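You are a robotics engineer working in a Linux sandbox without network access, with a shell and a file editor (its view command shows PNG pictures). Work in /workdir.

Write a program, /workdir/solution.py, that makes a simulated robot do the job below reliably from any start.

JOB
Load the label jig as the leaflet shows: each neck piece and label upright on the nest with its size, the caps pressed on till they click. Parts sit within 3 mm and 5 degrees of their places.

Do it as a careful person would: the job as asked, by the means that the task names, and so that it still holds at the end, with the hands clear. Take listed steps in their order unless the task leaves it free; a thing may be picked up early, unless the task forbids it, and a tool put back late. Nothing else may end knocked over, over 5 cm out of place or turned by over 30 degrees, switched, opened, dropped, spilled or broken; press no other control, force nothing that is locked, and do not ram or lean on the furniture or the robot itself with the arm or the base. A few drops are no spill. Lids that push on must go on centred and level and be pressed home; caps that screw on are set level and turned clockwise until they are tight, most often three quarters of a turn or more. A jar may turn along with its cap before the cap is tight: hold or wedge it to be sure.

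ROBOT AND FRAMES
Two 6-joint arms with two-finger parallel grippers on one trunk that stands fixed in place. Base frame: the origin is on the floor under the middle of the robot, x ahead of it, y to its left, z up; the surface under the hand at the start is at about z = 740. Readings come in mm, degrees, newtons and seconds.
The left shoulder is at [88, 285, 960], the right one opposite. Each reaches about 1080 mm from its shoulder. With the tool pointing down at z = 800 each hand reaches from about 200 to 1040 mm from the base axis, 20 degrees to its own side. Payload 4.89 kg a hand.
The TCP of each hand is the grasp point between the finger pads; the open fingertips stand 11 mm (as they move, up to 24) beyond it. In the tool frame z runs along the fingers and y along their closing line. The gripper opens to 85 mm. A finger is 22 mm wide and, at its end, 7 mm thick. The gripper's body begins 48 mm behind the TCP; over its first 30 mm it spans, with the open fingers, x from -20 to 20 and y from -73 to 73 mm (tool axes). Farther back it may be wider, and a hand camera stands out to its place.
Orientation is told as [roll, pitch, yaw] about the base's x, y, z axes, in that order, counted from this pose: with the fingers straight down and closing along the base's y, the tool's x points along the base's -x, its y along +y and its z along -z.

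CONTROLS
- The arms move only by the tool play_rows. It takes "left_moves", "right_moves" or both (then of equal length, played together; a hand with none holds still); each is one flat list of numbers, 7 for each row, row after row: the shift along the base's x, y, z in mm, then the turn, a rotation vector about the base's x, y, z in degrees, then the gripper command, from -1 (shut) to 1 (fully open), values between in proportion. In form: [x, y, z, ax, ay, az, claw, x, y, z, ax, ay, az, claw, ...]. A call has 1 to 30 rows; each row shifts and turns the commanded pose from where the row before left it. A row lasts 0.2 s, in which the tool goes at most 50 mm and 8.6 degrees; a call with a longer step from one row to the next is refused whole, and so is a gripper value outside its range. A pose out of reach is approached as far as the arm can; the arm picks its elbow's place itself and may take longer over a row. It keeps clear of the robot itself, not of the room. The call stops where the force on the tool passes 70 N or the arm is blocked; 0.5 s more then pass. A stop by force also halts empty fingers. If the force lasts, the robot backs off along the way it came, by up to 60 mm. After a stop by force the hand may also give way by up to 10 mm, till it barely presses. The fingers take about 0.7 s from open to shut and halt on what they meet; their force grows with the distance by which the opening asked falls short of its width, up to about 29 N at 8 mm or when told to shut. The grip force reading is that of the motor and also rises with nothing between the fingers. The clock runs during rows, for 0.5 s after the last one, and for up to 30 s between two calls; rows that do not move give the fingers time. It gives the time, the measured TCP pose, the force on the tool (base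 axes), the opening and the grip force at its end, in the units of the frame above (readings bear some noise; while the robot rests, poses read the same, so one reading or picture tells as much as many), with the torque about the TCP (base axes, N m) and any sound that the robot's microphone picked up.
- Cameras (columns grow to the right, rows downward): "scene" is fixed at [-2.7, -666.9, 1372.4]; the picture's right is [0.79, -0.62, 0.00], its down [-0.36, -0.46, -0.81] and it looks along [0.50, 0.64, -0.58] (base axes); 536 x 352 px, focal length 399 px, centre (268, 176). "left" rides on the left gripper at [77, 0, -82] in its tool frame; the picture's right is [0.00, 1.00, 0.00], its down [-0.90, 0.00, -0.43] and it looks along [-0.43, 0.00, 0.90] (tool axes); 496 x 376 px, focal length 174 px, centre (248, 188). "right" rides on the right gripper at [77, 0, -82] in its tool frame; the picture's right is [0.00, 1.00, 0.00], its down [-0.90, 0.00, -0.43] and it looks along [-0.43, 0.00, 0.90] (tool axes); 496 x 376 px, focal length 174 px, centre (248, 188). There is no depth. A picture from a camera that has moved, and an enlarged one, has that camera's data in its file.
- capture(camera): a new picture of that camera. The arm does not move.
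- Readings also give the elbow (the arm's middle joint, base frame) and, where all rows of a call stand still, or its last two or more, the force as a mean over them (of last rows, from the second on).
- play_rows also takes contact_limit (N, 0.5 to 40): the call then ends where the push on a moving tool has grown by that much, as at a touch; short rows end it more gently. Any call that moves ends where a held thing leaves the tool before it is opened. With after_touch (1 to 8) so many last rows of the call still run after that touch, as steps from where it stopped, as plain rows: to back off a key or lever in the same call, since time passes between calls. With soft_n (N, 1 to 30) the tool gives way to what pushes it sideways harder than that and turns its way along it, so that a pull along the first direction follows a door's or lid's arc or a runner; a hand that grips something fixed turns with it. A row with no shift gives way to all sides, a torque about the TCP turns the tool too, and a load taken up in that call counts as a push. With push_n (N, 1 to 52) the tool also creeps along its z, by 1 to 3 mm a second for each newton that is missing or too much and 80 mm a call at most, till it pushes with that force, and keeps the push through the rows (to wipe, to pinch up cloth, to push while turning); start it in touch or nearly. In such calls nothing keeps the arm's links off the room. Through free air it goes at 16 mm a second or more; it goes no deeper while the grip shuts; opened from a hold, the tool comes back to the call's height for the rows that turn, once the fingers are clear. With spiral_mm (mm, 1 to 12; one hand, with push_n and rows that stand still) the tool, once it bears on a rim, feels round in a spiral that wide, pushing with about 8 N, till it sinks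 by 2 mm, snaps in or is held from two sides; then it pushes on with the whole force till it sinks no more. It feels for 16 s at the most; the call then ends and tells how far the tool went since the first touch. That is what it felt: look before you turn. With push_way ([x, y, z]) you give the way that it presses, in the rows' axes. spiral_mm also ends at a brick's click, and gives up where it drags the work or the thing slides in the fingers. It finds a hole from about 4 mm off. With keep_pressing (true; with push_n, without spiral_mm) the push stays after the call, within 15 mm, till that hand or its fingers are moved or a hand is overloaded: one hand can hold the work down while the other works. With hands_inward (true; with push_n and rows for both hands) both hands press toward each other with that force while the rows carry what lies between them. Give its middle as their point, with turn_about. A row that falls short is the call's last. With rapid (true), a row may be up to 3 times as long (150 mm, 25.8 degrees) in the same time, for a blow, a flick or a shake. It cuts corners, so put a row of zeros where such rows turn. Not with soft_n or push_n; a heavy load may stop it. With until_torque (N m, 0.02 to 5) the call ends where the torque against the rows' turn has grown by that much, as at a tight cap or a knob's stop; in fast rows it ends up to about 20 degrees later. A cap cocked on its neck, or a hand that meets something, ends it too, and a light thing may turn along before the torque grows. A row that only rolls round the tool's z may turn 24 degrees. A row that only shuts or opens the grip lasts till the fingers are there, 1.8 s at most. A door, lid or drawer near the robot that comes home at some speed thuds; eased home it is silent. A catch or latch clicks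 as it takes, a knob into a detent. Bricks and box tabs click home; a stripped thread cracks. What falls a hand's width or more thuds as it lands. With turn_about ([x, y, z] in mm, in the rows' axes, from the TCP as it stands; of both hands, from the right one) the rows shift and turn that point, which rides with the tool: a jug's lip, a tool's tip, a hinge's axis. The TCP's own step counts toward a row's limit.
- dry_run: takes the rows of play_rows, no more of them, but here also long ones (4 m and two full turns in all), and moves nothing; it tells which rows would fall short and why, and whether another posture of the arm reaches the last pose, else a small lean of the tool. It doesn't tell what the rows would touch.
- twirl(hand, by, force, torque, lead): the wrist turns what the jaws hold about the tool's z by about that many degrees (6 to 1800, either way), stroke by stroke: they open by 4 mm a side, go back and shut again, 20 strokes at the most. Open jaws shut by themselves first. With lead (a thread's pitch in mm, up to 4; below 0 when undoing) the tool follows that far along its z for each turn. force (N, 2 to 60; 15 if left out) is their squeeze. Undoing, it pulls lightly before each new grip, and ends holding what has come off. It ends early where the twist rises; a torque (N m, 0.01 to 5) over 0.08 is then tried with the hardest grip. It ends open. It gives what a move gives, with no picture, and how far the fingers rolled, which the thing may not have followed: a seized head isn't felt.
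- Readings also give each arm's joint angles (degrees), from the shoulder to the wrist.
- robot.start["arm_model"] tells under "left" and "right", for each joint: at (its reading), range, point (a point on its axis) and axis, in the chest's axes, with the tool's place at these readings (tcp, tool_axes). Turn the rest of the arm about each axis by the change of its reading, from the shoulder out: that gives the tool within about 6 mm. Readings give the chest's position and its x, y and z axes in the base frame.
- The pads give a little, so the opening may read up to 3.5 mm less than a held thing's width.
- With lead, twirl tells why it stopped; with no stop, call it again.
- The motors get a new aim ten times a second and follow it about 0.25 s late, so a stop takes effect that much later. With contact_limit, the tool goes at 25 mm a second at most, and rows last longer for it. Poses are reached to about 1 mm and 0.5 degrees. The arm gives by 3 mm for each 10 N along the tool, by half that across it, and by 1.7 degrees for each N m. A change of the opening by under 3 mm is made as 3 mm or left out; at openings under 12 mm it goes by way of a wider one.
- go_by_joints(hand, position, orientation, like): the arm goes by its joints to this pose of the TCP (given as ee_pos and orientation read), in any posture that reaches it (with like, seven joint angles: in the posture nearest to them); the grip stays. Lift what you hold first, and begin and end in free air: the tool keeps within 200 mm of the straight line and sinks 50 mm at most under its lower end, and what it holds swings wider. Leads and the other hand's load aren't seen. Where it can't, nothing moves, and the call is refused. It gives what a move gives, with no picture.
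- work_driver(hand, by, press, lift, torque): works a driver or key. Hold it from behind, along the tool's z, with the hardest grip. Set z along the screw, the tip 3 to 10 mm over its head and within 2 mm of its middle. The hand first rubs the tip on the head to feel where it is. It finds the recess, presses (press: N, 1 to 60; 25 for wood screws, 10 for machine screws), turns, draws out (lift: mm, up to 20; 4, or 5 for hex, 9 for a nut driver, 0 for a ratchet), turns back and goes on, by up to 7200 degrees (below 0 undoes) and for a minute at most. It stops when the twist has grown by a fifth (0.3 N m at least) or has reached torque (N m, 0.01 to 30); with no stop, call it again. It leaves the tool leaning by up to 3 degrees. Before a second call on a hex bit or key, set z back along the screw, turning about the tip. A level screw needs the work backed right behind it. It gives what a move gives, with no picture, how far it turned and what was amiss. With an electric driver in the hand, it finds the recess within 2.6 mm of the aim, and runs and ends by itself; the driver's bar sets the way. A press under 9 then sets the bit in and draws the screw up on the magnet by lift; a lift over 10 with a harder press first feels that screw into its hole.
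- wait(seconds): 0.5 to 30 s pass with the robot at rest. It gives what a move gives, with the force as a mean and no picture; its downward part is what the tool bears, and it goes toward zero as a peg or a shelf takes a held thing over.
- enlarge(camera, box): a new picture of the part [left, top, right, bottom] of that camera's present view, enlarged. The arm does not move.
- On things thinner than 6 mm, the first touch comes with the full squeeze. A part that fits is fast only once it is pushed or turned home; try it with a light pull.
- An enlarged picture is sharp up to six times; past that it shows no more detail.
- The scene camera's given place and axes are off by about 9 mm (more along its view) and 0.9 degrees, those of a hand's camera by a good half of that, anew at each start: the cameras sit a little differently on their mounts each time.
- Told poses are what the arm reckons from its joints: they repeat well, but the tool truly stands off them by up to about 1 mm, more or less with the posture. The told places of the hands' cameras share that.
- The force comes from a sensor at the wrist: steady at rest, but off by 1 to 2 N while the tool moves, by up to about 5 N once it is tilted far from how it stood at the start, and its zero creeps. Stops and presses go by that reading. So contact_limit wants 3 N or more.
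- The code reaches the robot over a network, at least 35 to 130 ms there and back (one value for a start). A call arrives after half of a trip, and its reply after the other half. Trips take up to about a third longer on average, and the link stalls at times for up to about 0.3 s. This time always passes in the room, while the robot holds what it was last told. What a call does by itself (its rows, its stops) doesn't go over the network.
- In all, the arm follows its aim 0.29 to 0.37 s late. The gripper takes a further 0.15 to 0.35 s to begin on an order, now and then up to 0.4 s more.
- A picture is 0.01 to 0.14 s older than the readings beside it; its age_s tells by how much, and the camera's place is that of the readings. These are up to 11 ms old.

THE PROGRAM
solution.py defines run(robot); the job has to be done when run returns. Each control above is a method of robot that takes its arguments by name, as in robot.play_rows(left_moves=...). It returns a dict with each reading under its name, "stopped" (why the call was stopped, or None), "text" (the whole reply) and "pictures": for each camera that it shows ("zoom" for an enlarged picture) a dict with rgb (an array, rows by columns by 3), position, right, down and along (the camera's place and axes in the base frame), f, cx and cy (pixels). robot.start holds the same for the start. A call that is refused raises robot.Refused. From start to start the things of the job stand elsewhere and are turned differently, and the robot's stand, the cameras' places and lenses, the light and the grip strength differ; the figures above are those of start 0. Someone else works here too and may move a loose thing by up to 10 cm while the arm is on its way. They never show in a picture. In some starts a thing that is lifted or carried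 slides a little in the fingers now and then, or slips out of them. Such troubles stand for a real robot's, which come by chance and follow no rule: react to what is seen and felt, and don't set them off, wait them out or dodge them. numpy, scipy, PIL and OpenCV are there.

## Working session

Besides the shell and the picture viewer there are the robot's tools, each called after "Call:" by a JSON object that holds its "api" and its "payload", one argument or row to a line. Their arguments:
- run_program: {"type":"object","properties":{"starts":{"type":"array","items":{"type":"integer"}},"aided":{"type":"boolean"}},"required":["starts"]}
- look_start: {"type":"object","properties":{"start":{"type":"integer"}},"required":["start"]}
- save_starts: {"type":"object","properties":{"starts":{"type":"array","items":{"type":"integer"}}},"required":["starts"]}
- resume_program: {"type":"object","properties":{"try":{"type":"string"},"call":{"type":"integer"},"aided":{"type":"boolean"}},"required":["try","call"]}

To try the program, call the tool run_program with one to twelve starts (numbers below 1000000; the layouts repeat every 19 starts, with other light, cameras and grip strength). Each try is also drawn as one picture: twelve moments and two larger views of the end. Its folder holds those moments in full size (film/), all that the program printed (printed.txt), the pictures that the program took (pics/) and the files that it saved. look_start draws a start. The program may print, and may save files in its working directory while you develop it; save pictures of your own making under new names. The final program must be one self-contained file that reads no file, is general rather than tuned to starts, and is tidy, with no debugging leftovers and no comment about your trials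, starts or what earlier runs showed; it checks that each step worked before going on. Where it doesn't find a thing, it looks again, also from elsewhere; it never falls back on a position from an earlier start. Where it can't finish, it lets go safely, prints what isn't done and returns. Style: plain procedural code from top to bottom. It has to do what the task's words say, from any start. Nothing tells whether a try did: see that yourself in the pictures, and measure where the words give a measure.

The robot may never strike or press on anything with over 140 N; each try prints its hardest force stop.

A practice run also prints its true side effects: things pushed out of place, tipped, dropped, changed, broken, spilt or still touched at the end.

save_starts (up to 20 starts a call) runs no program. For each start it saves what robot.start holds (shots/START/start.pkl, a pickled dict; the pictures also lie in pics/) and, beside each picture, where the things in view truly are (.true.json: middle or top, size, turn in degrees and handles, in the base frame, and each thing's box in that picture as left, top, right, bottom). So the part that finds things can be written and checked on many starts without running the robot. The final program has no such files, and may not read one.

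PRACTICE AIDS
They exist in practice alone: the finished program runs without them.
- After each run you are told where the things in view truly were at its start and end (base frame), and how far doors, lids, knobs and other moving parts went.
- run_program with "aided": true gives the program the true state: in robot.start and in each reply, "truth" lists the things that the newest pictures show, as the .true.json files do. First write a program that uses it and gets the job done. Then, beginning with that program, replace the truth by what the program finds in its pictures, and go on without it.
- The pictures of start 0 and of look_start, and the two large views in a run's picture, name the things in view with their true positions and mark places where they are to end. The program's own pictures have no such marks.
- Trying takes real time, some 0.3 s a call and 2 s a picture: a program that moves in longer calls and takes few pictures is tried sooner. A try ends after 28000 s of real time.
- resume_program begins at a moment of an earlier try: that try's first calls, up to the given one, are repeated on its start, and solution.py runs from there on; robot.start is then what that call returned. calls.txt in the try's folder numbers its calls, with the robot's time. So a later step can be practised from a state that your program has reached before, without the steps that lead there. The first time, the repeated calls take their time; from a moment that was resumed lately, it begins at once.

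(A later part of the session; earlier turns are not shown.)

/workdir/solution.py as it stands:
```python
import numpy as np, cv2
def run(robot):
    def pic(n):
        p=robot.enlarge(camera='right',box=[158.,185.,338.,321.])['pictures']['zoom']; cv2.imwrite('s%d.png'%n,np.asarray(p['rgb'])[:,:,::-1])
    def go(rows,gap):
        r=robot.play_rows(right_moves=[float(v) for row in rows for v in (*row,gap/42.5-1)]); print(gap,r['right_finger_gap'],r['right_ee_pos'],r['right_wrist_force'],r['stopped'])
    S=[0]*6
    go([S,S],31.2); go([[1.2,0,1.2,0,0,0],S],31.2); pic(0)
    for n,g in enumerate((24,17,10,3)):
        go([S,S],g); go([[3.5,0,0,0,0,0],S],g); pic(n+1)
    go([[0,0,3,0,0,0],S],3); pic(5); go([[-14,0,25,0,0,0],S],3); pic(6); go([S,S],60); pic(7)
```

View /workdir/m1.png

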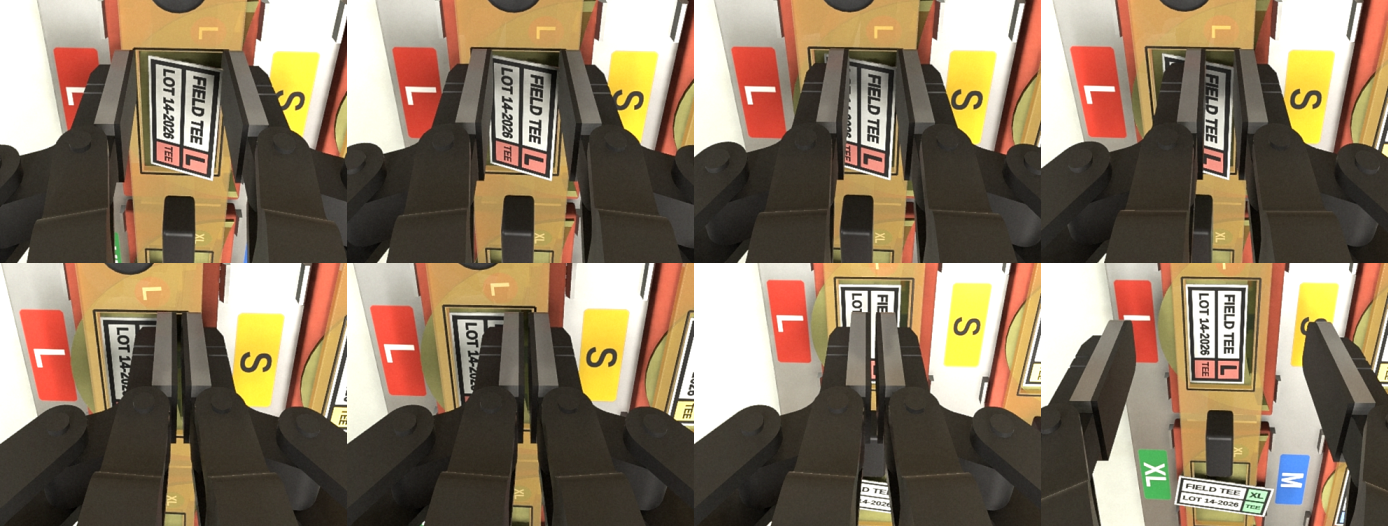

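```bash
cd /workdir && ls && cp -r src src_038 2>/dev/null; wc -l src/*.py && cat build.sh && cat src/a_base.py
```

```text
__pycache__
build.sh
dev
m1.png
m2.png
m3.png
mont.py
pics
runs
shots
solution.py
src
src_022
src_030
src_036
start0
truth.py
  575 src/a_base.py
  331 src/b_see.py
  839 src/c_work.py
 1745 total
#!/bin/bash
cd /workdir; cat src/*.py "$@" > solution.py; python3 -m py_compile solution.py
"""Load the label jig: pads, neck pieces, window guides, clamp caps, labels.

Poses are 4 x 4 matrices in the base frame (mm). A hand's frame lies at its TCP, with z from the
fingertips to the wrist and y along the closing line. A part's frame lies in the middle of its
underside, with z up and y across the edges that the fingers pinch.
"""
import heapq
import itertools
import re

import cv2
import numpy as np
from scipy import ndimage
from scipy.optimize import least_squares
from scipy.spatial.transform import Rotation

SIDE = {"left": 1, "right": -1}
SIZE_HUES = {"S": 47, "M": 218, "L": 3, "XL": 130}

# The jig, in its own frame: origin in the middle of its top, x away from the robot.
TABLE_Z = 740.0
PLATE_HEIGHT = 12.0
STICKERS = [(8, 60), (8, -60), (-82, 60), (-82, -60)]
STICKER_TO_NEST = 44.0
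STICKER_TO_WINDOW = 43.0
LANE_X = 6.0
POST_Y = 124.0
POST_TOP = 22.0
NEST_WALLS = [(0, 56.1, 20, 1.5), (30.1, 40, 1.5, 8), (-30.1, 40, 1.5, 8)]

# The trays, each in its own frame on its top: half sizes, and the middles and half sizes of their rests.
TRAY_HALF = (165, 134.5)
TRAY_BESIDE_JIG = (-35, 295, -4)
RESTS = {"left": [(x, y, 14.5, 35) for x in (39.5, 122.5) for y in (-68, 68)],
         "right": [(x, 98, 7, 20) for x in (-95, -25, 45, 115)]
         + [(x, y, 5, 15) for x in (-105, 105) for y in (-30, -105)]}

CAMERA_IN_HAND = np.array([-77.0, 0.0, 82.0])
WIDE_BOX = [112, 0, 384, 206]
SAFE_Z = 826.0
STILL = [0.0] * 6

world = {}


class Trouble(Exception):
    """A step that could not be done."""


# ---------------------------------------------------------------- poses

def pose(x=0.0, y=0.0, z=0.0, yaw=0.0, pitch=0.0, roll=0.0):
    T = np.eye(4)
    T[:3, :3] = Rotation.from_euler("xyz", [roll, pitch, yaw], degrees=True).as_matrix()
    T[:3, 3] = x, y, z
    return T


def inverse(T):
    return np.linalg.inv(T)


def carry(T, points):
    """Points of the frame T, or of each in a stack of frames, told in the frame that T is told in."""
    shift = T[:3, 3] if T.ndim == 2 else T[:, None, :3, 3]
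    return np.asarray(points, float) @ np.swapaxes(T[..., :3, :3], -1, -2) + shift


def yaw_of(T):
    return float(np.degrees(np.arctan2(T[1, 0], T[0, 0])))


def pitch_of(T):
    return float(np.degrees(np.arcsin(np.clip(-T[2, 0], -1, 1))))


def tilt_of(T):
    return float(np.degrees(np.arccos(np.clip(T[2, 2], -1, 1))))


def wrap(angle, period=360):
    return (angle + period / 2) % period - period / 2


def raised(T, by):
    return pose(z=by) @ T


def at_height(T, z):
    return raised(T, z - T[2, 3])


def levelled(T):
    return pose(*T[:3, 3], yaw_of(T))


def apart(A, B):
    """Level distance between two poses."""
    return float(np.hypot(*(A[:2, 3] - B[:2, 3])))


# ---------------------------------------------------------------- moving

def reading(hand, name):
    return world["reply"][hand + "_" + name]


def hand_pose(hand):
    roll, pitch, yaw = reading(hand, "orientation")
    return pose(*reading(hand, "ee_pos"), yaw, pitch, roll)


def finger_reach(gap):
    """How far the fingertips stand beyond the TCP at this opening."""
    return float(np.interp(gap, [0, 18, 30, 40, 50, 60, 70, 85],
                           [24.2, 24.5, 23.8, 22.7, 21.2, 19.1, 16.4, 11.2]))


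def rows_between(A, B, step, turn_step=8):
    """Equal rows from A to B. A long turn about the vertical goes by way of yaw 0."""
    swing = yaw_of(B) - yaw_of(A)
    if abs(swing) > 170:
        middle = pose(*(A[:3, 3] + B[:3, 3]) / 2, yaw_of(A) + swing / 2, (pitch_of(A) + pitch_of(B)) / 2)
        return rows_between(A, middle, step, turn_step) + rows_between(middle, B, step, turn_step)
    shift = B[:3, 3] - A[:3, 3]
    turn = Rotation.from_matrix(B[:3, :3] @ A[:3, :3].T).as_rotvec(degrees=True)
    count = int(max(1, np.ceil(np.linalg.norm(shift) / step), np.ceil(np.linalg.norm(turn) / turn_step)))
    return [[*(shift / count), *(turn / count)]] * count


def rows_through(hand, waypoints, step, turn_step=8):
    starts = [hand_pose(hand), *waypoints]
    return [row for A, B in zip(starts, waypoints) for row in rows_between(A, B, step, turn_step)]


def with_claw(hand, rows):
    claw = np.clip(world["gap"][hand] / 42.5 - 1, -1, 1)
    return {hand + "_moves": [float(v) for row in rows for v in (*row, claw)]}


def play(hand, rows, **options):
    """Play rows of six numbers at the hand's present opening. Tells why they stopped, if they did."""
    for first in range(0, len(rows), 30):
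        reply = world["reply"] = world["robot"].play_rows(**with_claw(hand, rows[first:first + 30]), **options)
        world["clicks"] += bool(re.search(r"heard[^\n]*(snap|click)", reply["text"]))
        if reply["stopped"]:
            world["slipped"] |= "left the tool" in reply["stopped"]
            return reply["stopped"]
    return None


def move(hand, *waypoints, step=45, **options):
    """Go in straight lines through the waypoints. Tells why it stopped, if it did."""
    return play(hand, rows_through(hand, waypoints, step) + [STILL], **options)


def set_gap(hand, gap):
    world["gap"][hand] = gap
    play(hand, [STILL] * 2)


def rise(hand, by):
    return move(hand, raised(hand_pose(hand), by), step=20)


def lower(hand, goal, beyond=0.0, step=2.5, force=4):
    """Go down gently to the goal and beyond it till something is touched. Tells how high over the goal it ended."""
    move(hand, raised(goal, 5), raised(goal, -beyond), step=step, contact_limit=force)
    return hand_pose(hand)[2, 3] - goal[2, 3]


def hand_hull(gap):
    """Balls (x, y, z, radius) that stand for the hand at this opening."""
    tip = -finger_reach(gap)
    fingers = [(x, side * (gap / 2 + out), z, 0) for side in (-1, 1) for x in np.linspace(-11, 11, 5)
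               for z in np.arange(tip, 20, 6) for out in (0, 7 if z < tip + 9 else 16)]
    body = [(0, y, z, 20) for y in np.linspace(-1, 1, 5) * (gap / 2 + 11) for z in (45, 70)]
    wrist = [(0, 0, z, 50) for z in range(135, 300, 40)]
    return np.array(fingers + body + wrist + [(*CAMERA_IN_HAND, 28), (-45, 0, 100, 28)])


def solid(T, x, y, z, doubt=0.5):
    """A box that spans these ranges of the frame T; doubt is how much smaller the thing may be."""
    ranges = np.array([x, y, z], float)
    middle, half = T @ pose(*ranges.mean(1)), np.ptp(ranges, axis=1) / 2
    return dict(into=inverse(middle), half=half, top=middle[2, 3] + abs(middle[2, :3]) @ half, doubt=doubt)


def block(T, x, y, half_x, half_y, height, doubt=0.5):
    """A box that stands on the plane z = 0 of the frame T."""
    return solid(T, (x - half_x, x + half_x), (y - half_y, y + half_y), (0, height), doubt)


def clearances(G, hull, solids):
    """How far the hand at G stays from each solid."""
    into = np.array([box["into"] for box in solids]).reshape(-1, 4, 4) @ G
    halves = np.array([box["half"] for box in solids]).reshape(-1, 3, 1)
    outside = abs(into[:, :3, :3] @ hull[:, :3].T + into[:, :3, 3:]) - halves
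    return (np.linalg.norm(np.maximum(outside, 0), axis=1) + np.minimum(outside.max(1), 0) - hull[:, 3]).min(1)


def fits(G, hull, solids):
    return all(clearances(G, hull, solids) > [-box["doubt"] for box in solids])


def terrain(solids):
    """A map of how high the solids reach, a mm to the pixel."""
    heights = np.zeros((1200, 1800), np.float32)
    for box in sorted(solids, key=lambda box: box["top"]):
        corners = carry(inverse(box["into"]), list(itertools.product(*zip(-box["half"], box["half"]))))
        hull = cv2.convexHull(np.round(corners[:, 1::-1] + [900, 0]).astype(np.int32))
        cv2.fillConvexPoly(heights, hull, float(box["top"]))
    return heights


def ground(heights, points):
    """How high the map is under each point."""
    rows, columns = np.round(points[..., 0]).astype(int), np.round(points[..., 1]).astype(int) + 900
    return heights[rows.clip(0, 1199), columns.clip(0, 1799)]


def short_rows(hand, rows):
    """The numbers of the rows that the arm could not follow."""
    text = world["robot"].dry_run(**with_claw(hand, rows))["text"]
    return [int(n) for n in re.findall(r"\d+", text.split("(")[0])] if "short" in text else []


def route(hand, *goals):
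    """Waypoints that lead up to a safe height, across, and down through the goals; None if there is no way."""
    here, hull = hand_pose(hand), hand_hull(world["gap"][hand])
    long_load = world["held"] is not None and world["held"]["kind"] == "guide"
    for height in (SAFE_Z + 24 * long_load, SAFE_Z + 90):
        up, over = (at_height(T, max(T[2, 3], height)) for T in (here, goals[0]))
        moved, turned = up.copy(), over.copy()
        moved[:3, 3], turned[:3, 3] = over[:3, 3], up[:3, 3]
        for across in ([over], [moved, over], [turned, over]):
            waypoints = [up] * bool(up[2, 3] > here[2, 3] + 1) + across + list(goals)[bool(np.allclose(over, goals[0])):]
            rows = rows_through(hand, waypoints, 200, 40)
            short = short_rows(hand, rows) if len(rows) <= 30 else [0]
            if len(rows) in short:
                return None
            if not short and all(fits(G, hull, world["furniture"]) for G in poses_along(here, rows)):
                return waypoints
    return None


def poses_along(T, rows):
    for row in rows:
        T = T.copy()
        T[:3, :3] = Rotation.from_rotvec(row[3:], degrees=True).as_matrix() @ T[:3, :3]
        T[:3, 3] += row[:3]
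        yield T


def travel(hand, goal, gap=None):
    """Go to the goal by a safe way, and to the opening meanwhile."""
    waypoints = route(hand, goal)
    if not waypoints:
        raise Trouble(f"the {hand} hand does not reach {np.round(goal[:3, 3])}")
    if gap is not None:
        world["gap"][hand] = gap
    stopped = move(hand, *waypoints)
    if stopped or np.linalg.norm(hand_pose(hand)[:3, 3] - goal[:3, 3]) > 6:
        raise Trouble(f"the {hand} hand stopped on its way ({stopped or 'it fell short'})")


def park(hand):
    travel(hand, pose(430, world["room"][1, 3] + SIDE[hand] * 400, 1020))


# ---------------------------------------------------------------- pictures

def mounted(picture, mount):
    """The camera's pose, corrected by its mount's error (mm, then degrees, in camera axes)."""
    T = np.eye(4)
    T[:3, :3] = np.stack([picture["right"], picture["down"], picture["along"]], 1)
    T[:3, 3] = picture["position"]
    return T @ pose(*mount[:3], mount[5], mount[4], mount[3])


def make_view(picture, camera):
    rgb = np.asarray(picture["rgb"], np.float32) / world["white"][camera]
    view = dict(picture, rgb=rgb, T=mounted(picture, world["mount"][camera]), hand=None)
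    if camera in SIDE:
        view.update(hand=hand_pose(camera), gap=reading(camera, "finger_gap"))
    view["free"] = free_pixels(view)
    return view


def project(view, points):
    local = (np.asarray(points, float) - view["T"][:3, 3]) @ view["T"][:3, :3]
    depth = np.maximum(local[..., 2:], 1e-3)
    return local[..., :2] / depth * view["f"] + [view["cx"] - 0.5, view["cy"] - 0.5]


def free_pixels(view):
    """Where the hand's own fingers and body do not hide the scene."""
    free = np.ones(view["rgb"].shape[:2], np.uint8)
    if view["hand"] is not None:
        inner, tip = view["gap"] / 2 - 1, -finger_reach(view["gap"]) - 1.5
        boxes = [((-22, 40), (-75, 75), (47, 60))]
        for s in (-1, 1):
            boxes.append(((-13, 13), (s * inner, s * (inner + 11)), (tip, 20)))
            boxes.append(((-13, 13), (s * inner, s * (inner + 17)), (tip + 9, 20)))
            boxes.append(((-20, 20), (s * 0.85 * inner, s * 80), (tip + 36, 50)))
        for box in boxes:
            corners = project(view, carry(view["hand"], list(itertools.product(*box))))
            cv2.fillConvexPoly(free, cv2.convexHull(np.round(corners).astype(np.int32)), 0)
    return free.astype(np.float32)


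def look(hand, box=WIDE_BOX):
    picture = world["robot"].enlarge(camera=hand, box=[float(v) for v in box])["pictures"]["zoom"]
    return make_view(picture, hand)


def look_at(hand, points, margin=12):
    """An enlarged picture of the smallest part of the camera's view that holds the points."""
    whole = world["lens"][hand]
    whole = dict(whole, T=hand_pose(hand) @ whole["in_hand"] @ pose(*world["mount"][hand][:3]))
    height, width = whole["rgb"].shape[:2]
    pixels = project(whole, points)
    low = np.clip(pixels.min(0) - margin, 0, [width, height])
    high = np.clip(pixels.max(0) + margin, 0, [width, height])
    half = np.array([width, height]) / 2 * np.clip(max((high - low) / [width, height]), 1 / 6, 0.98)
    middle = np.clip((low + high) / 2, half, [width, height] - half)
    return look(hand, [*(middle - half), *(middle + half)])


def sample(image, pixels):
    pixels = np.asarray(pixels, np.float32)
    return cv2.remap(image, pixels[..., 0], pixels[..., 1], cv2.INTER_LINEAR)


def grid(half, grain):
    return np.arange(-round(half / grain), round(half / grain) + 1) * grain


def top_view(view, frame, half_x, half_y, grain):
    """The plane z = 0 of the frame as seen from above: colours, where they are valid, and places."""
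    x, y = np.meshgrid(grid(half_x, grain), grid(half_y, grain), indexing="ij")
    places = carry(frame, np.stack([x, y, 0 * x], -1))
    pixels = project(view, places)
    return sample(view["rgb"], pixels), sample(view["free"], pixels) > 0.99, places


def hue_saturation(rgb):
    hsv = cv2.cvtColor(np.asarray(rgb, np.float32), cv2.COLOR_RGB2HSV)
    return hsv[..., 0], hsv[..., 1]


def ramp(value, low, high):
    return np.clip((value - low) / (high - low), 0, 1)


def in_box(x, y, half_x, half_y):
    return (abs(x) <= half_x) & (abs(y) <= half_y)


def search(likeness, frame, grain, pattern, radius, yaws, least, spacing):
    """Scores and poses, best first, where a top view matches a pattern.

    pattern(x, y) gives the area that should be alike and the area that should not.
    """
    x, y = np.meshgrid(grid(radius, grain), grid(radius, grain), indexing="ij")
    best = np.full(likeness.shape, -1.0, np.float32)
    best_yaw = np.zeros(likeness.shape)
    for yaw in yaws:
        c, s = np.cos(np.radians(yaw)), np.sin(np.radians(yaw))
        alike, unlike = pattern(c * x + s * y, c * y - s * x)
        kernel = (alike / alike.sum() - unlike / unlike.sum()).astype(np.float32)
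        score = cv2.filter2D(likeness.astype(np.float32), -1, kernel, borderType=cv2.BORDER_CONSTANT)
        best_yaw[score > best] = yaw
        best = np.maximum(best, score)
    i, j = np.indices(best.shape)
    x, y = (i - (best.shape[0] - 1) / 2) * grain, (j - (best.shape[1] - 1) / 2) * grain
    found = []
    while best.max() > least and len(found) < 16:
        peak = np.unravel_index(best.argmax(), best.shape)
        found.append((float(best[peak]), frame @ pose(x[peak], y[peak], 0, best_yaw[peak])))
        best[np.hypot(x - x[peak], y - y[peak]) < spacing] = -1
    return found


def camera_over(target, distance, yaw=0.0, pitch=0.0, roll=0.0):
    """The hand's pose that has the target in the middle of the wide picture."""
    T = pose(0, 0, 0, yaw, pitch, roll)
    sight = np.array([0.02, 0.0, -1.0])
    T[:3, 3] = np.asarray(target) - T[:3, :3] @ (CAMERA_IN_HAND + distance * sight)
    return T


def stand_over(hand, point, distance):
    """Bring the camera over the point, higher or leaning if need be. Tells whether it got there."""
    for more, pitch in ((0, 0), (0, 12), (60, 0), (60, 20), (120, 0)):
        goal = camera_over(point, distance + more, 0, pitch)
        if route(hand, goal):
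            travel(hand, goal, gap=85)
            return True
    return False


# ---------------------------------------------------------------- the jig and the cameras' mounts

def size_of(rgb):
    """The size that the colourful ones among these pixels stand for, or None."""
    hue, saturation = hue_saturation(np.reshape(rgb, (-1, 1, 3)))
    shares = {size: np.mean((abs(wrap(hue - tone)) < 26) & (saturation > 0.2)) for size, tone in SIZE_HUES.items()}
    size = max(shares, key=shares.get)
    return size if shares[size] > 0.25 else None


def plate_pattern(x, y):
    stickers = sum(in_box(x - sx, y - sy, 9, 25) for sx, sy in STICKERS)
    return stickers, in_box(x + 25, y, 68, 115) & ~(stickers > 0)


def spot_plate(view):
    """The jig's rough pose and the size that each nest's sticker names, or None."""
    area = pose(550, 0, TABLE_Z + PLATE_HEIGHT)
    rgb, valid, _ = top_view(view, area, 350, 500, 2.5)
    colourful = ramp(hue_saturation(rgb)[1], 0.2, 0.4) * valid
    for _, plate in search(colourful, area, 2.5, plate_pattern, 150, range(-60, 61, 3), 0.4, 100):
        sizes = [size_of(top_view(view, plate @ pose(*at), 6, 22, 1)[0]) for at in STICKERS]
        if set(sizes) == set(SIZE_HUES):
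            return plate, sizes
    return None


def find_plate():
    for x, y in ((480, 230), (600, 230), (380, 230), (520, 450)):
        for hand in SIDE:
            travel(hand, pose(x, SIDE[hand] * y, 1080), gap=85)
        for camera in ("left", "right", "scene"):
            found = spot_plate(make_view(world["robot"].capture(camera=camera)["pictures"][camera], camera))
            if found:
                return found
    raise Trouble("the jig was not found")


def has_colour(rgb, index):
    """Which pixels have the colour of a nest's sticker."""
    hue, saturation = hue_saturation(rgb)
    return (abs(wrap(hue - SIZE_HUES[world["sizes"][index]])) < 24) & (saturation > 0.3)


def sticker_middle(view, plate, index, within=28):
    """The middle of a nest's sticker, if the view shows all of it so near to where it should be."""
    grain = 0.3 if within < 50 else 0.6
    rgb, valid, places = top_view(view, plate @ pose(*STICKERS[index]), 9 + within, 25 + within, grain)
    inner = ndimage.binary_erosion(np.ones_like(valid))
    labels, count = ndimage.label(has_colour(rgb, index) & valid)
    for label in np.nonzero(np.bincount(labels.ravel())[1:] > 450 / grain ** 2)[0] + 1:
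        rows, columns = np.nonzero(labels == label)
        hull = cv2.convexHull(np.stack([columns, rows], 1).astype(np.int32))
        patch = cv2.fillConvexPoly(np.zeros(labels.shape, np.uint8), hull, 1) > 0
        short, long = sorted(np.array(cv2.minAreaRect(hull)[1]) * grain)
        whole = abs(long / short - 50 / 18) < 0.3 and abs(long - 50) < 10
        if whole and (valid & inner)[ndimage.binary_dilation(patch, iterations=3)].all():
            return places[patch].mean(0)
    return None


def calibrate(hand, plate):
    """Look at the jig from several sides to learn the camera's mount and where this hand finds the jig."""
    travel(hand, camera_over(carry(plate, [-37, 0, 0]), 260, yaw_of(plate), 5))
    views = [look(hand)]
    plate, world["sizes"] = spot_plate(views[0]) or (plate, world["sizes"])
    for aside, distance, *turn in ((0, 185, 90, 15, 0), (0, 185, 0, 28, 0), (110, 200, 0, 0, 0), (0, 170, 0, 0, 0),
                                   (-110, 200, 0, 0, 0), (0, 185, -90, 15, 0), (0, 240, -90, 0, 0),
                                   (0, 200, 0, 10, 18 * SIDE[hand])):
        turn[0] += yaw_of(plate)
        travel(hand, camera_over(carry(plate, [-37, aside, 0]), distance, *turn))
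        views.append(look_at(hand, carry(plate, list(itertools.product((-100, 26), (-95, 95), [0])))))
    bare, _, _ = top_view(views[0], plate, 90, 130, 2)
    bare = bare[(bare.max(-1) < 235) & (bare.min(-1) > 60)]
    white = np.median(bare / bare.mean(-1, keepdims=True), 0)
    world["white"][hand] = white
    views = [dict(view, rgb=view["rgb"] / white) for view in views]
    guess = [0] * 6 + [*plate[:3, 3], yaw_of(plate)]
    for _ in range(2):
        views = [dict(view, T=mounted(view, guess[:6])) for view in views]
        seen = []
        for view, index in itertools.product(views, range(4)):
            middle = sticker_middle(view, pose(*guess[6:]), index)
            if middle is not None:
                seen.append((view, index, project(view, middle)))
        if len(seen) < 14:
            raise Trouble(f"the {hand} camera sees too little of the jig")

        def misfit(v):
            return np.concatenate([
                project(dict(view, T=mounted(view, v[:6])), carry(pose(*v[6:]), [*STICKERS[index], 0])) - pixel
                for view, index, pixel in seen])
        guess = least_squares(misfit, guess, loss="soft_l1", f_scale=0.5).x
    if np.median(abs(misfit(guess))) > 1:
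        raise Trouble(f"the {hand} camera's views of the jig do not agree")
    world["mount"][hand] = guess[:6]
    world["plate"][hand] = pose(*guess[6:])


def jig_in_place(view, plate):
    """Whether the view shows a corner of a sticker just where it should be."""
    x, y = np.meshgrid(grid(5.5, 0.5), grid(5.5, 0.5), indexing="ij")
    for index, side, end in itertools.product(range(4), (-1, 1), (-1, 1)):
        rgb, valid, _ = top_view(view, plate @ pose(*STICKERS[index]) @ pose(9 * side, 25 * end), 5.5, 5.5, 0.5)
        coloured, outward = has_colour(rgb, index), np.maximum(x * side, y * end)
        if valid.all() and coloured[outward < -1.2].mean() > 0.9 and coloured[outward > 1.2].mean() < 0.04:
            return True
    return False


def follow_jig(hand):
    """Make sure that the jig still stands where it did, and find it anew if not. Tells whether the hand moved."""
    plate = world["plate"][hand]
    known = carry(plate, [(*at, 0) for at in STICKERS])
    if jig_in_place(look_at(hand, known, 45), plate):
        return False
    for aside, distance in ((0, 260), (-110, 320), (110, 320), (0, 400)):
        travel(hand, camera_over(known.mean(0) + [0, aside, 0], distance))
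        view = look(hand)
        middles = [sticker_middle(view, plate, index, 140) for index in range(4)]
        pairs = np.array([(a, b) for a, b in zip(known, middles) if b is not None])
        if len(pairs) < 2:
            continue
        moved = least_squares(lambda v: (carry(pose(*v[:2], 0, v[2]), pairs[:, 0]) - pairs[:, 1]).ravel(), [0] * 3)
        if abs(moved.fun).max() < 1:
            if abs(pairs[:, 0] - pairs[:, 1]).max() > 1.2:
                shift = pose(*moved.x[:2], 0, moved.x[2])
                world["plate"] = {name: shift @ T for name, T in world["plate"].items()}
                for part in world["parts"]:
                    if part["place"] is not None:
                        part["T"] = shift @ part["T"]
            return True
    raise Trouble("the jig is no longer to be seen")


def mark_room(room):
    """Mark out the leaflet's stand, the cloth and the bin; room is where the jig belongs between the trays."""
    stand = room @ pose(150, 0, -PLATE_HEIGHT, pitch=30)
    world.update(room=room, furniture=[solid(stand, (0, 100), (-330, 330), (0, 70), 32),
                                       solid(stand, (0, 100), (-330, 330), (70, 290), 12),
                                       solid(room, (-5, 150), (-700, -420), (-12, 65), 12),
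                                       solid(room, (155, 450), (-700, -395), (-12, 130), 12)])


def learn_jig():
    """Find the jig and calibrate both hands on it."""
    for _ in range(3):
        plate, world["sizes"] = find_plate()
        if not world["furniture"]:
            mark_room(plate)
        try:
            for hand, other in (("right", "left"), ("left", "right")):
                park(other)
                calibrate(hand, plate)
            if apart(*world["plate"].values()) < 5:
                return
        except Trouble as trouble:
            print(f"Trying again: {trouble}.")
    raise Trouble("the jig could not be measured")


def begin(robot):
    world.clear()
    world.update(robot=robot, reply=robot.start, gap=dict(left=85, right=85), room=pose(), plate={}, tray={}, lens={},
                 furniture=[], parts=[], tried=[], failed=[], held=None, slipped=False, lost_at=None,
                 false=[], clicks=0, clicked=set())
    world["mount"] = {camera: np.zeros(6) for camera in ("left", "right", "scene")}
    world["white"] = {camera: np.ones(3, np.float32) for camera in ("left", "right", "scene")}
    for hand in SIDE:
        picture = robot.start["pictures"][hand]
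        world["lens"][hand] = dict(picture, in_hand=inverse(hand_pose(hand)) @ mounted(picture, np.zeros(6)))
```

```bash
cd /workdir && cat src/b_see.py
```

```text
# ---------------------------------------------------------------- what the parts look like

PAD_HALF = (54.1, 28.05)
NECK_HALF_WIDTH = {"S": 47.5, "M": 49.0, "L": 50.5, "XL": 52.0, None: 49.75}
LABEL_HALF_LENGTH = {"S": 28.1, "M": 28.4, "L": 28.7, "XL": 29.0, None: 28.55}
CAP_RADIUS, CAP_HEIGHT = 9.0, 17.0

# The boxes that each kind of part fills: x and y of the middle, half length, half width, height.
BULK = {"pad": [(0, 0, 54, 28, 8)], "neck piece": [(0, 0, 50, 27, 1.5)], "cap": [(0, 0, 8.5, 8.5, 17)],
        "label": [(0, 0, 29, 14, 0.5)],
        "guide": [(0, 19.6, 135, 2.4, 3), (0, -19.6, 135, 2.4, 3), (0, 0, 28, 22, 3), (113.5, 0, 21.5, 22, 3),
                  (-113.5, 0, 21.5, 22, 3), (0, 0, 15, 7, 21)]}
LOOSE_SLACK = (10, 10, 8, 10, 6, 8)


def redness(rgb):
    return ramp(rgb[..., 0] / (rgb[..., 1] + 3), 1.45, 2.1)


def oliveness(rgb):
    red, green, blue = np.moveaxis(rgb + 1, -1, 0)
    return np.minimum(ramp(green / red, 0.8, 0.97), ramp(green / blue, 1.15, 1.55))


def darkness(rgb, width):
    """How much darker each pixel is than what lies round it, for things narrower than width pixels."""
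    value = rgb.max(-1).astype(np.float32)
    around = cv2.morphologyEx(value, cv2.MORPH_CLOSE, np.ones((int(width) | 1,) * 2, np.uint8))
    return 1 - (value + 1) / (around + 1)


def without_holes(image, width):
    disc = cv2.getStructuringElement(cv2.MORPH_ELLIPSE, (int(width) | 1,) * 2)
    return cv2.morphologyEx(image.astype(np.float32), cv2.MORPH_CLOSE, disc)


def likeness(kind, rgb, grain):
    """How much each pixel, grain mm wide, looks like a part of this kind."""
    if kind == "tray":
        return ramp(hue_saturation(rgb)[1], 0.15, 0.35)
    if kind == "pad":
        return redness(rgb)
    if kind == "neck piece":
        return without_holes(oliveness(rgb), 6 / grain)
    if kind == "cap":
        return -np.log(rgb.max(-1) + 15)
    return darkness(rgb, max(3, 5 / grain)) * (4.5 if kind == "guide" else 2.2)


def in_neck(x, y, grown):
    inside = np.hypot(x / (50 + grown), (y - 27) / (54 + grown)) <= 1
    return inside & (y <= 20 + grown + 7 * (x / 50) ** 2)


def tray_pattern(x, y):
    inside = in_box(x, y, *TRAY_HALF)
    return inside & ~in_box(x, y, *np.subtract(TRAY_HALF, 16)), in_box(x, y, *np.add(TRAY_HALF, 16)) & ~inside


def pad_pattern(x, y):
    return in_box(x, y, 53, 27), in_box(x, y, 62, 36) & ~in_box(x, y, 56, 30)


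def neck_pattern(x, y):
    return in_neck(x, y, -1), in_neck(x, y, 8) & ~in_neck(x, y, 2)


def label_pattern(x, y):
    return in_box(x, y, 27, 13), in_box(x, y, 36, 22) & ~in_box(x, y, 31, 17)


def knob_pattern(x, y):
    return in_box(x, y, 15, 6.5), in_box(x, y, 28, 18) & ~in_box(x, y, 22, 12)


def cap_pattern(x, y):
    return np.hypot(x, y) < 8, abs(np.hypot(x, y) - 18) < 2.5


# For each kind: its pattern, the pattern's radius, the turns to try, the height of the pattern over
# the underside, the least score of a find and the least distance between two parts.
SEARCH = {
    "pad": (pad_pattern, 74, range(0, 180, 4), 7, 0.55, 45),
    "neck piece": (neck_pattern, 70, range(0, 360, 5), 1.5, 0.55, 35),
    "guide": (knob_pattern, 34, range(0, 180, 4), 13, 0.72, 30),
    "cap": (cap_pattern, 22, [0], 9, 0.4, 15),
    "label": (label_pattern, 44, range(0, 180, 5), 0, 0.25, 32),
}


def spot(view, kind, centre, half):
    """Rough poses, best first, of the parts of a kind that lie within half of the centre and as high."""
    pattern, radius, yaws, height, least, spacing = SEARCH[kind]
    frame = pose(*centre[:2], centre[2] + height)
    grain = 1.0 if kind in ("guide", "label") else 1.5
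    rgb, valid, _ = top_view(view, frame, half + radius, half + radius, grain)
    if kind == "label":
        contrast = np.interp(np.linalg.norm(view["T"][:3, 3] - centre) / view["f"], [0.4, 1], [0.45, 0.2])
        alike = ramp(darkness(rgb, 5 / grain), contrast / 5, contrast) * valid
    elif kind in ("guide", "cap"):
        alike = ramp(darkness(rgb, 45 / grain), 0.25, 0.6) * ramp(np.ptp(rgb, axis=-1), 60, 30) * valid
    else:
        alike = likeness(kind, rgb, grain) * valid
    found = search(alike, frame, grain, pattern, radius, yaws, least, spacing)
    return [raised(T, -height) for _, T in found if apart(T, frame) < half * 1.42]


def trace(corners, spacing, closed=True):
    """Points along a chain of corners, and the chain's direction at each."""
    corners = np.asarray(corners, float)
    points, tangents = [], []
    for a, b in zip(corners, np.roll(corners, -1, 0) if closed else corners[1:]):
        length = np.linalg.norm(b - a)
        count = max(1, round(length / spacing))
        points += [a + (b - a) * (i + 0.5) / count for i in range(count)]
        tangents += [(b - a) / length] * count
    return np.array(points), np.array(tangents)


def oblong(x0, x1, half_y, z, spacing):
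    """The sides of an oblong, anticlockwise and short of its corners."""
    points, tangents = trace([(x0, -half_y, z), (x1, -half_y, z), (x1, half_y, z), (x0, half_y, z)], spacing)
    keep = np.maximum(half_y - abs(points[:, 1]), np.minimum(points[:, 0] - x0, x1 - points[:, 0])) > 2.5
    return points[keep], tangents[keep]


def outline(kind, size, view, T):
    """The part's outline in this view as points and directions in its own frame."""
    if kind == "tray":
        return oblong(-TRAY_HALF[0], *TRAY_HALF, 0, 5)
    if kind == "label":
        return oblong(2.1 - LABEL_HALF_LENGTH[size], LABEL_HALF_LENGTH[size] - 2.1, 12.15, 0.3, 1.5)
    if kind == "guide":
        windows = oblong(27.85, 92.15, 17.2, 3, 3), oblong(-92.15, -27.85, 17.2, 3, 3)
        return [np.concatenate(both) for both in zip(*windows)]
    if kind == "cap":
        angles = np.radians(np.arange(0, 360, 7.5))
        body = np.array([(r * np.cos(a), r * np.sin(a), z) for a in angles
                         for r, z in ((CAP_RADIUS, 0), (CAP_RADIUS, 15), (8.4, 16.4), (7, CAP_HEIGHT))])
        hull = cv2.convexHull(project(view, carry(T, body)).astype(np.float32), clockwise=True, returnPoints=False)
        return trace(body[hull.ravel()], 0.7)
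    if kind == "pad":
        squeezed = min(PAD_HALF[1], view["gap"] / 2)
        (points, tangents), height, rounding = oblong(-PAD_HALF[0], PAD_HALF[0], squeezed, 0, 3), 8.0, 2.4
    else:
        half = NECK_HALF_WIDTH[size]
        rim = [(-half * np.cos(a), 27 - 54 * np.sin(a), 0) for a in np.linspace(0.04, np.pi - 0.04, 50)]
        hem = [(half * u, 20 + 7 * u * u, 0) for u in np.linspace(0.94, -0.94, 40)]
        points, tangents = (np.concatenate(both) for both in zip(trace(rim, 3, False), trace(hem, 3, False)))
        height, rounding = 1.5, 0.75
    outward = np.cross(tangents, [0, 0, 1])
    sight = carry(inverse(T), view["T"][:3, 3]) - points
    slant = np.arctan2((sight * outward).sum(1), sight[:, 2])
    points[:, 2] = np.where(slant > 0, rounding, height - rounding) - rounding * np.sin(slant)
    return points - outward * (rounding * (1 - np.cos(slant)))[:, None], tangents


def find_edges(view, image, T, points, tangents, reach, line):
    """Look across the outline, reach mm either way, for its edge or for the middle of its dark line.

    Gives the points that are in sight against a background unlike the part, the pixel found for each,
    the direction across, the mm in a pixel, and whether anything was found there.
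    """
    pixels = project(view, carry(T, points))
    along = project(view, carry(T, points + 0.1 * tangents)) - pixels
    across = along[:, ::-1] * [-1, 1] / (np.linalg.norm(along, axis=1, keepdims=True) + 1e-9)
    scale = (carry(T, points) - view["T"][:3, 3]) @ view["T"][:3, 2] / view["f"]
    offsets = grid(reach / np.median(scale) + 4, 0.5)
    rays = pixels[:, None] + across[:, None] * offsets[None, :, None]
    seen = sample(view["free"], rays).min(1) > 0.99
    if line:
        strength = ndimage.gaussian_filter1d(sample(image, rays), max(1.5, 0.9 / np.median(scale)), axis=1)
    else:
        strength = -8 * ndimage.gaussian_filter1d(sample(image, rays), 2.5, axis=1, order=1)
        seen &= sample(image, rays[:, -4:]).mean(1) < 0.5
    rows = np.arange(len(points))
    nearness = 1 - 0.4 * (offsets / offsets[-1]) ** 2
    peak = (strength * nearness)[:, 7:-7].argmax(1) + 7
    near = peak[:, None] + np.arange(-6, 7)
    if line:
        weights = np.maximum(strength[rows[:, None], near] - 0.7 * strength[rows, peak][:, None], 1e-6)
        shift = (weights * offsets[near]).sum(1) / weights.sum(1)
    else:
        colours = sample(view["rgb"], rays)[rows[:, None], near]
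        step = colours[:, :2].mean(1) - colours[:, -2:].mean(1)
        inside = ((colours - colours[:, -2:].mean(1)[:, None]) * step[:, None]).sum(-1) / (
            (step ** 2).sum(-1, keepdims=True) + 1e-6)
        shift = offsets[peak] + (np.clip(inside, 0, 1).sum(1) - 6.5) * 0.5
    found = strength[rows, peak] > 0.25
    return [v[seen] for v in (points, pixels + across * shift[:, None], across, scale, found)]


def fit(views, kind, size, T, slack, in_sight=0.6):
    """Refine a part's pose from its outline. slack: how far (mm, degrees) x, y, z, yaw, pitch, roll may be off.

    Gives the pose and the share of the outline in sight that the pictures bear out.
    """
    images = [likeness(kind, view["rgb"], np.linalg.norm(T[:3, 3] - view["T"][:3, 3]) / view["f"])
              for view in views]
    first, change = T, np.zeros(6)
    for reach in (min(6, max(slack[:3])), 3, 1.2):
        edges = [find_edges(view, image, T, *outline(kind, size, view, T), reach, kind in ("guide", "label"))
                 for view, image in zip(views, images)]
        found = np.concatenate([edge[4] for edge in edges])
        if found.sum() < 15:
            return first, 0.0

        def misfit(v):
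            return np.concatenate([
                ((project(view, carry(first @ pose(*v), points)) - pixels) * across).sum(1) * scale
                for view, (points, pixels, across, scale, _) in zip(views, edges)])[found]

        def cost(v):
            error = misfit(v) / (reach / 5)
            return np.concatenate([np.sign(error) * np.sqrt(np.log1p(error ** 2)) * 0.5, v / slack])
        change = least_squares(cost, change, x_scale=np.minimum(slack, 1)).x
        T = first @ pose(*change)
    whole = sum(len(outline(kind, size, view, T)[0]) for view in views)
    return T, float((abs(misfit(change)) < 0.5).sum() / max(len(found), in_sight * whole))


def best_fit(views, kind, size, starts, slack, in_sight=0.6):
    """The best of the fits from these poses; a good one ends the search."""
    best = starts[0], 0.0
    for start in starts:
        T, support = fit(views, kind, size, start, slack, in_sight)
        if support > best[1] + 0.03:
            best = T, support
        if support > 0.85:
            break
    return best


def marked_size(view, kind, T):
    """The size that the coloured mark on a neck piece or label names, or None."""
    mark = (pose(-38.5, 10.3, 1.5), 5.5, 5.5) if kind == "neck piece" else (pose(19.6, 0, 0.3), 4.5, 10)
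    rgb, valid, _ = top_view(view, T @ mark[0], *mark[1:], 0.4)
    if valid.mean() < 0.4:
        return None
    rgb = rgb[valid]
    if kind == "label":
        return size_of(rgb[rgb.max(-1) >= np.percentile(rgb.max(-1), 25)])
    cloth = np.median(hue_saturation(top_view(view, T @ pose(0, -5, 1.5), 20, 10, 1)[0])[1])
    hue, saturation = hue_saturation(rgb[:, None])
    return size_of(np.where((abs(hue - 55) < 35) & (saturation < 1.35 * cloth), 128, rgb))


def middle_of(part):
    return carry(part["T"], [0, 0, CAP_HEIGHT / 2 if part["kind"] == "cap" else 0])


def extent(kind):
    return np.max(BULK[kind], 0)[2:]


def look_at_part(hand, kind, T, around=12):
    x, y, z = extent(kind)
    return look_at(hand, carry(T, list(itertools.product((-x - around, x + around), (-y - around, y + around), (0, z)))))


def bore_showing(views, T):
    """How much darker the bore is than its rim in the view that faces the cap's open end best; 0.2 if none does."""
    facing = [-carry(inverse(T), view["T"][:3, 3])[2] / np.linalg.norm(view["T"][:3, 3] - T[:3, 3]) for view in views]
    contrasts = []
    for view in (view for view, cosine in zip(views, facing) if cosine > max(0.2, 0.7 * max(facing))):
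        value = top_view(view, T, 7, 7, 0.25)[0].max(-1)
        radius = np.hypot(*np.meshgrid(grid(7, 0.25), grid(7, 0.25)))
        contrasts.append(1 - np.percentile(value[radius < 3.3], 30) / np.percentile(value[abs(radius - 6) < 1], 30))
    return max(contrasts, default=0.2)


def fit_cap(views, middle):
    """The pose of a cap, whether it stands, lies or is upside down, and how well the views bear it out."""
    guesses = [(pose(*middle), (10, 10, 10, 0.01, 1, 1))]
    guesses += [(pose(*middle, yaw, 90), (10, 10, 10, 0.01, 5, 30)) for yaw in range(0, 180, 30)]
    T, support = max((fit(views, "cap", None, T @ pose(z=-CAP_HEIGHT / 2), slack) for T, slack in guesses),
                     key=lambda result: result[1])
    return max(T, T @ pose(z=CAP_HEIGHT, pitch=180), key=lambda T: bore_showing(views, T)), support


def recognise(view, kind, centre, half):
    """The part of this kind that the view shows best within half of the centre, or None."""
    found = []
    for T in spot(view, kind, centre, half)[:2]:
        size = None
        if kind == "cap":
            T, support = fit_cap([view], raised(T, CAP_HEIGHT / 2)[:3, 3])
        elif kind == "guide":
            T, support = best_fit([view], kind, None, [T @ pose(yaw=yaw) for yaw in (0, -4, 4, -8, 8)], LOOSE_SLACK)
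        elif kind == "pad":
            T, support = fit([view], kind, None, T, LOOSE_SLACK)
        else:
            starts = [T @ pose(*shift) for shift in ((0, 0), (4, 0), (-4, 0), (0, 4), (0, -4))]
            T, _ = best_fit([view], kind, None, starts, (10, 10, 1, 10, 1, 1))
            if kind == "label" and not marked_size(view, kind, T):
                T = T @ pose(yaw=180)
            size = marked_size(view, kind, T)
            T, support = fit([view], kind, size, T, LOOSE_SLACK) if size else (T, 0)
        if support > 0.35 and -15 < T[2, 3] - TABLE_Z < 60:
            found.append(dict(kind=kind, size=size, T=T, support=support, place=None))
        if support > 0.8:
            break
    return max(found, key=lambda part: part["support"], default=None)


def locate_tray(hand):
    """Measure where the tray on this hand's side stands, unless it is known and cannot be made out now."""
    x, y, z = TRAY_BESIDE_JIG
    tray = world["tray"].get(hand, world["plate"][hand] @ pose(x, SIDE[hand] * y, z))
    for distance in (340, 380, 440):
        if stand_over(hand, tray[:3, 3], distance):
            view = look(hand)
            rgb, valid, _ = top_view(view, tray, 330, 330, 3)
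            alike = np.where(valid, likeness("tray", rgb, 3), 0.5)
            found = search(alike, tray, 3, tray_pattern, 240, range(-30, 31, 2), 0.25, 200)
            tray = found[0][1] if found else tray
            measured, support = fit([view], "tray", None, tray, (10, 10, 0.01, 3, 0.01, 0.01))
            if support > 0.5:
                world["tray"][hand] = measured
                return
    if hand not in world["tray"]:
        raise Trouble(f"the {hand} tray was not found")


def learn_room():
    learn_jig()
    for hand in SIDE:
        locate_tray(hand)
        park(hand)
    x, y, z = TRAY_BESIDE_JIG
    mark_room(world["tray"]["left"] @ pose(-x, -y, -z))
```

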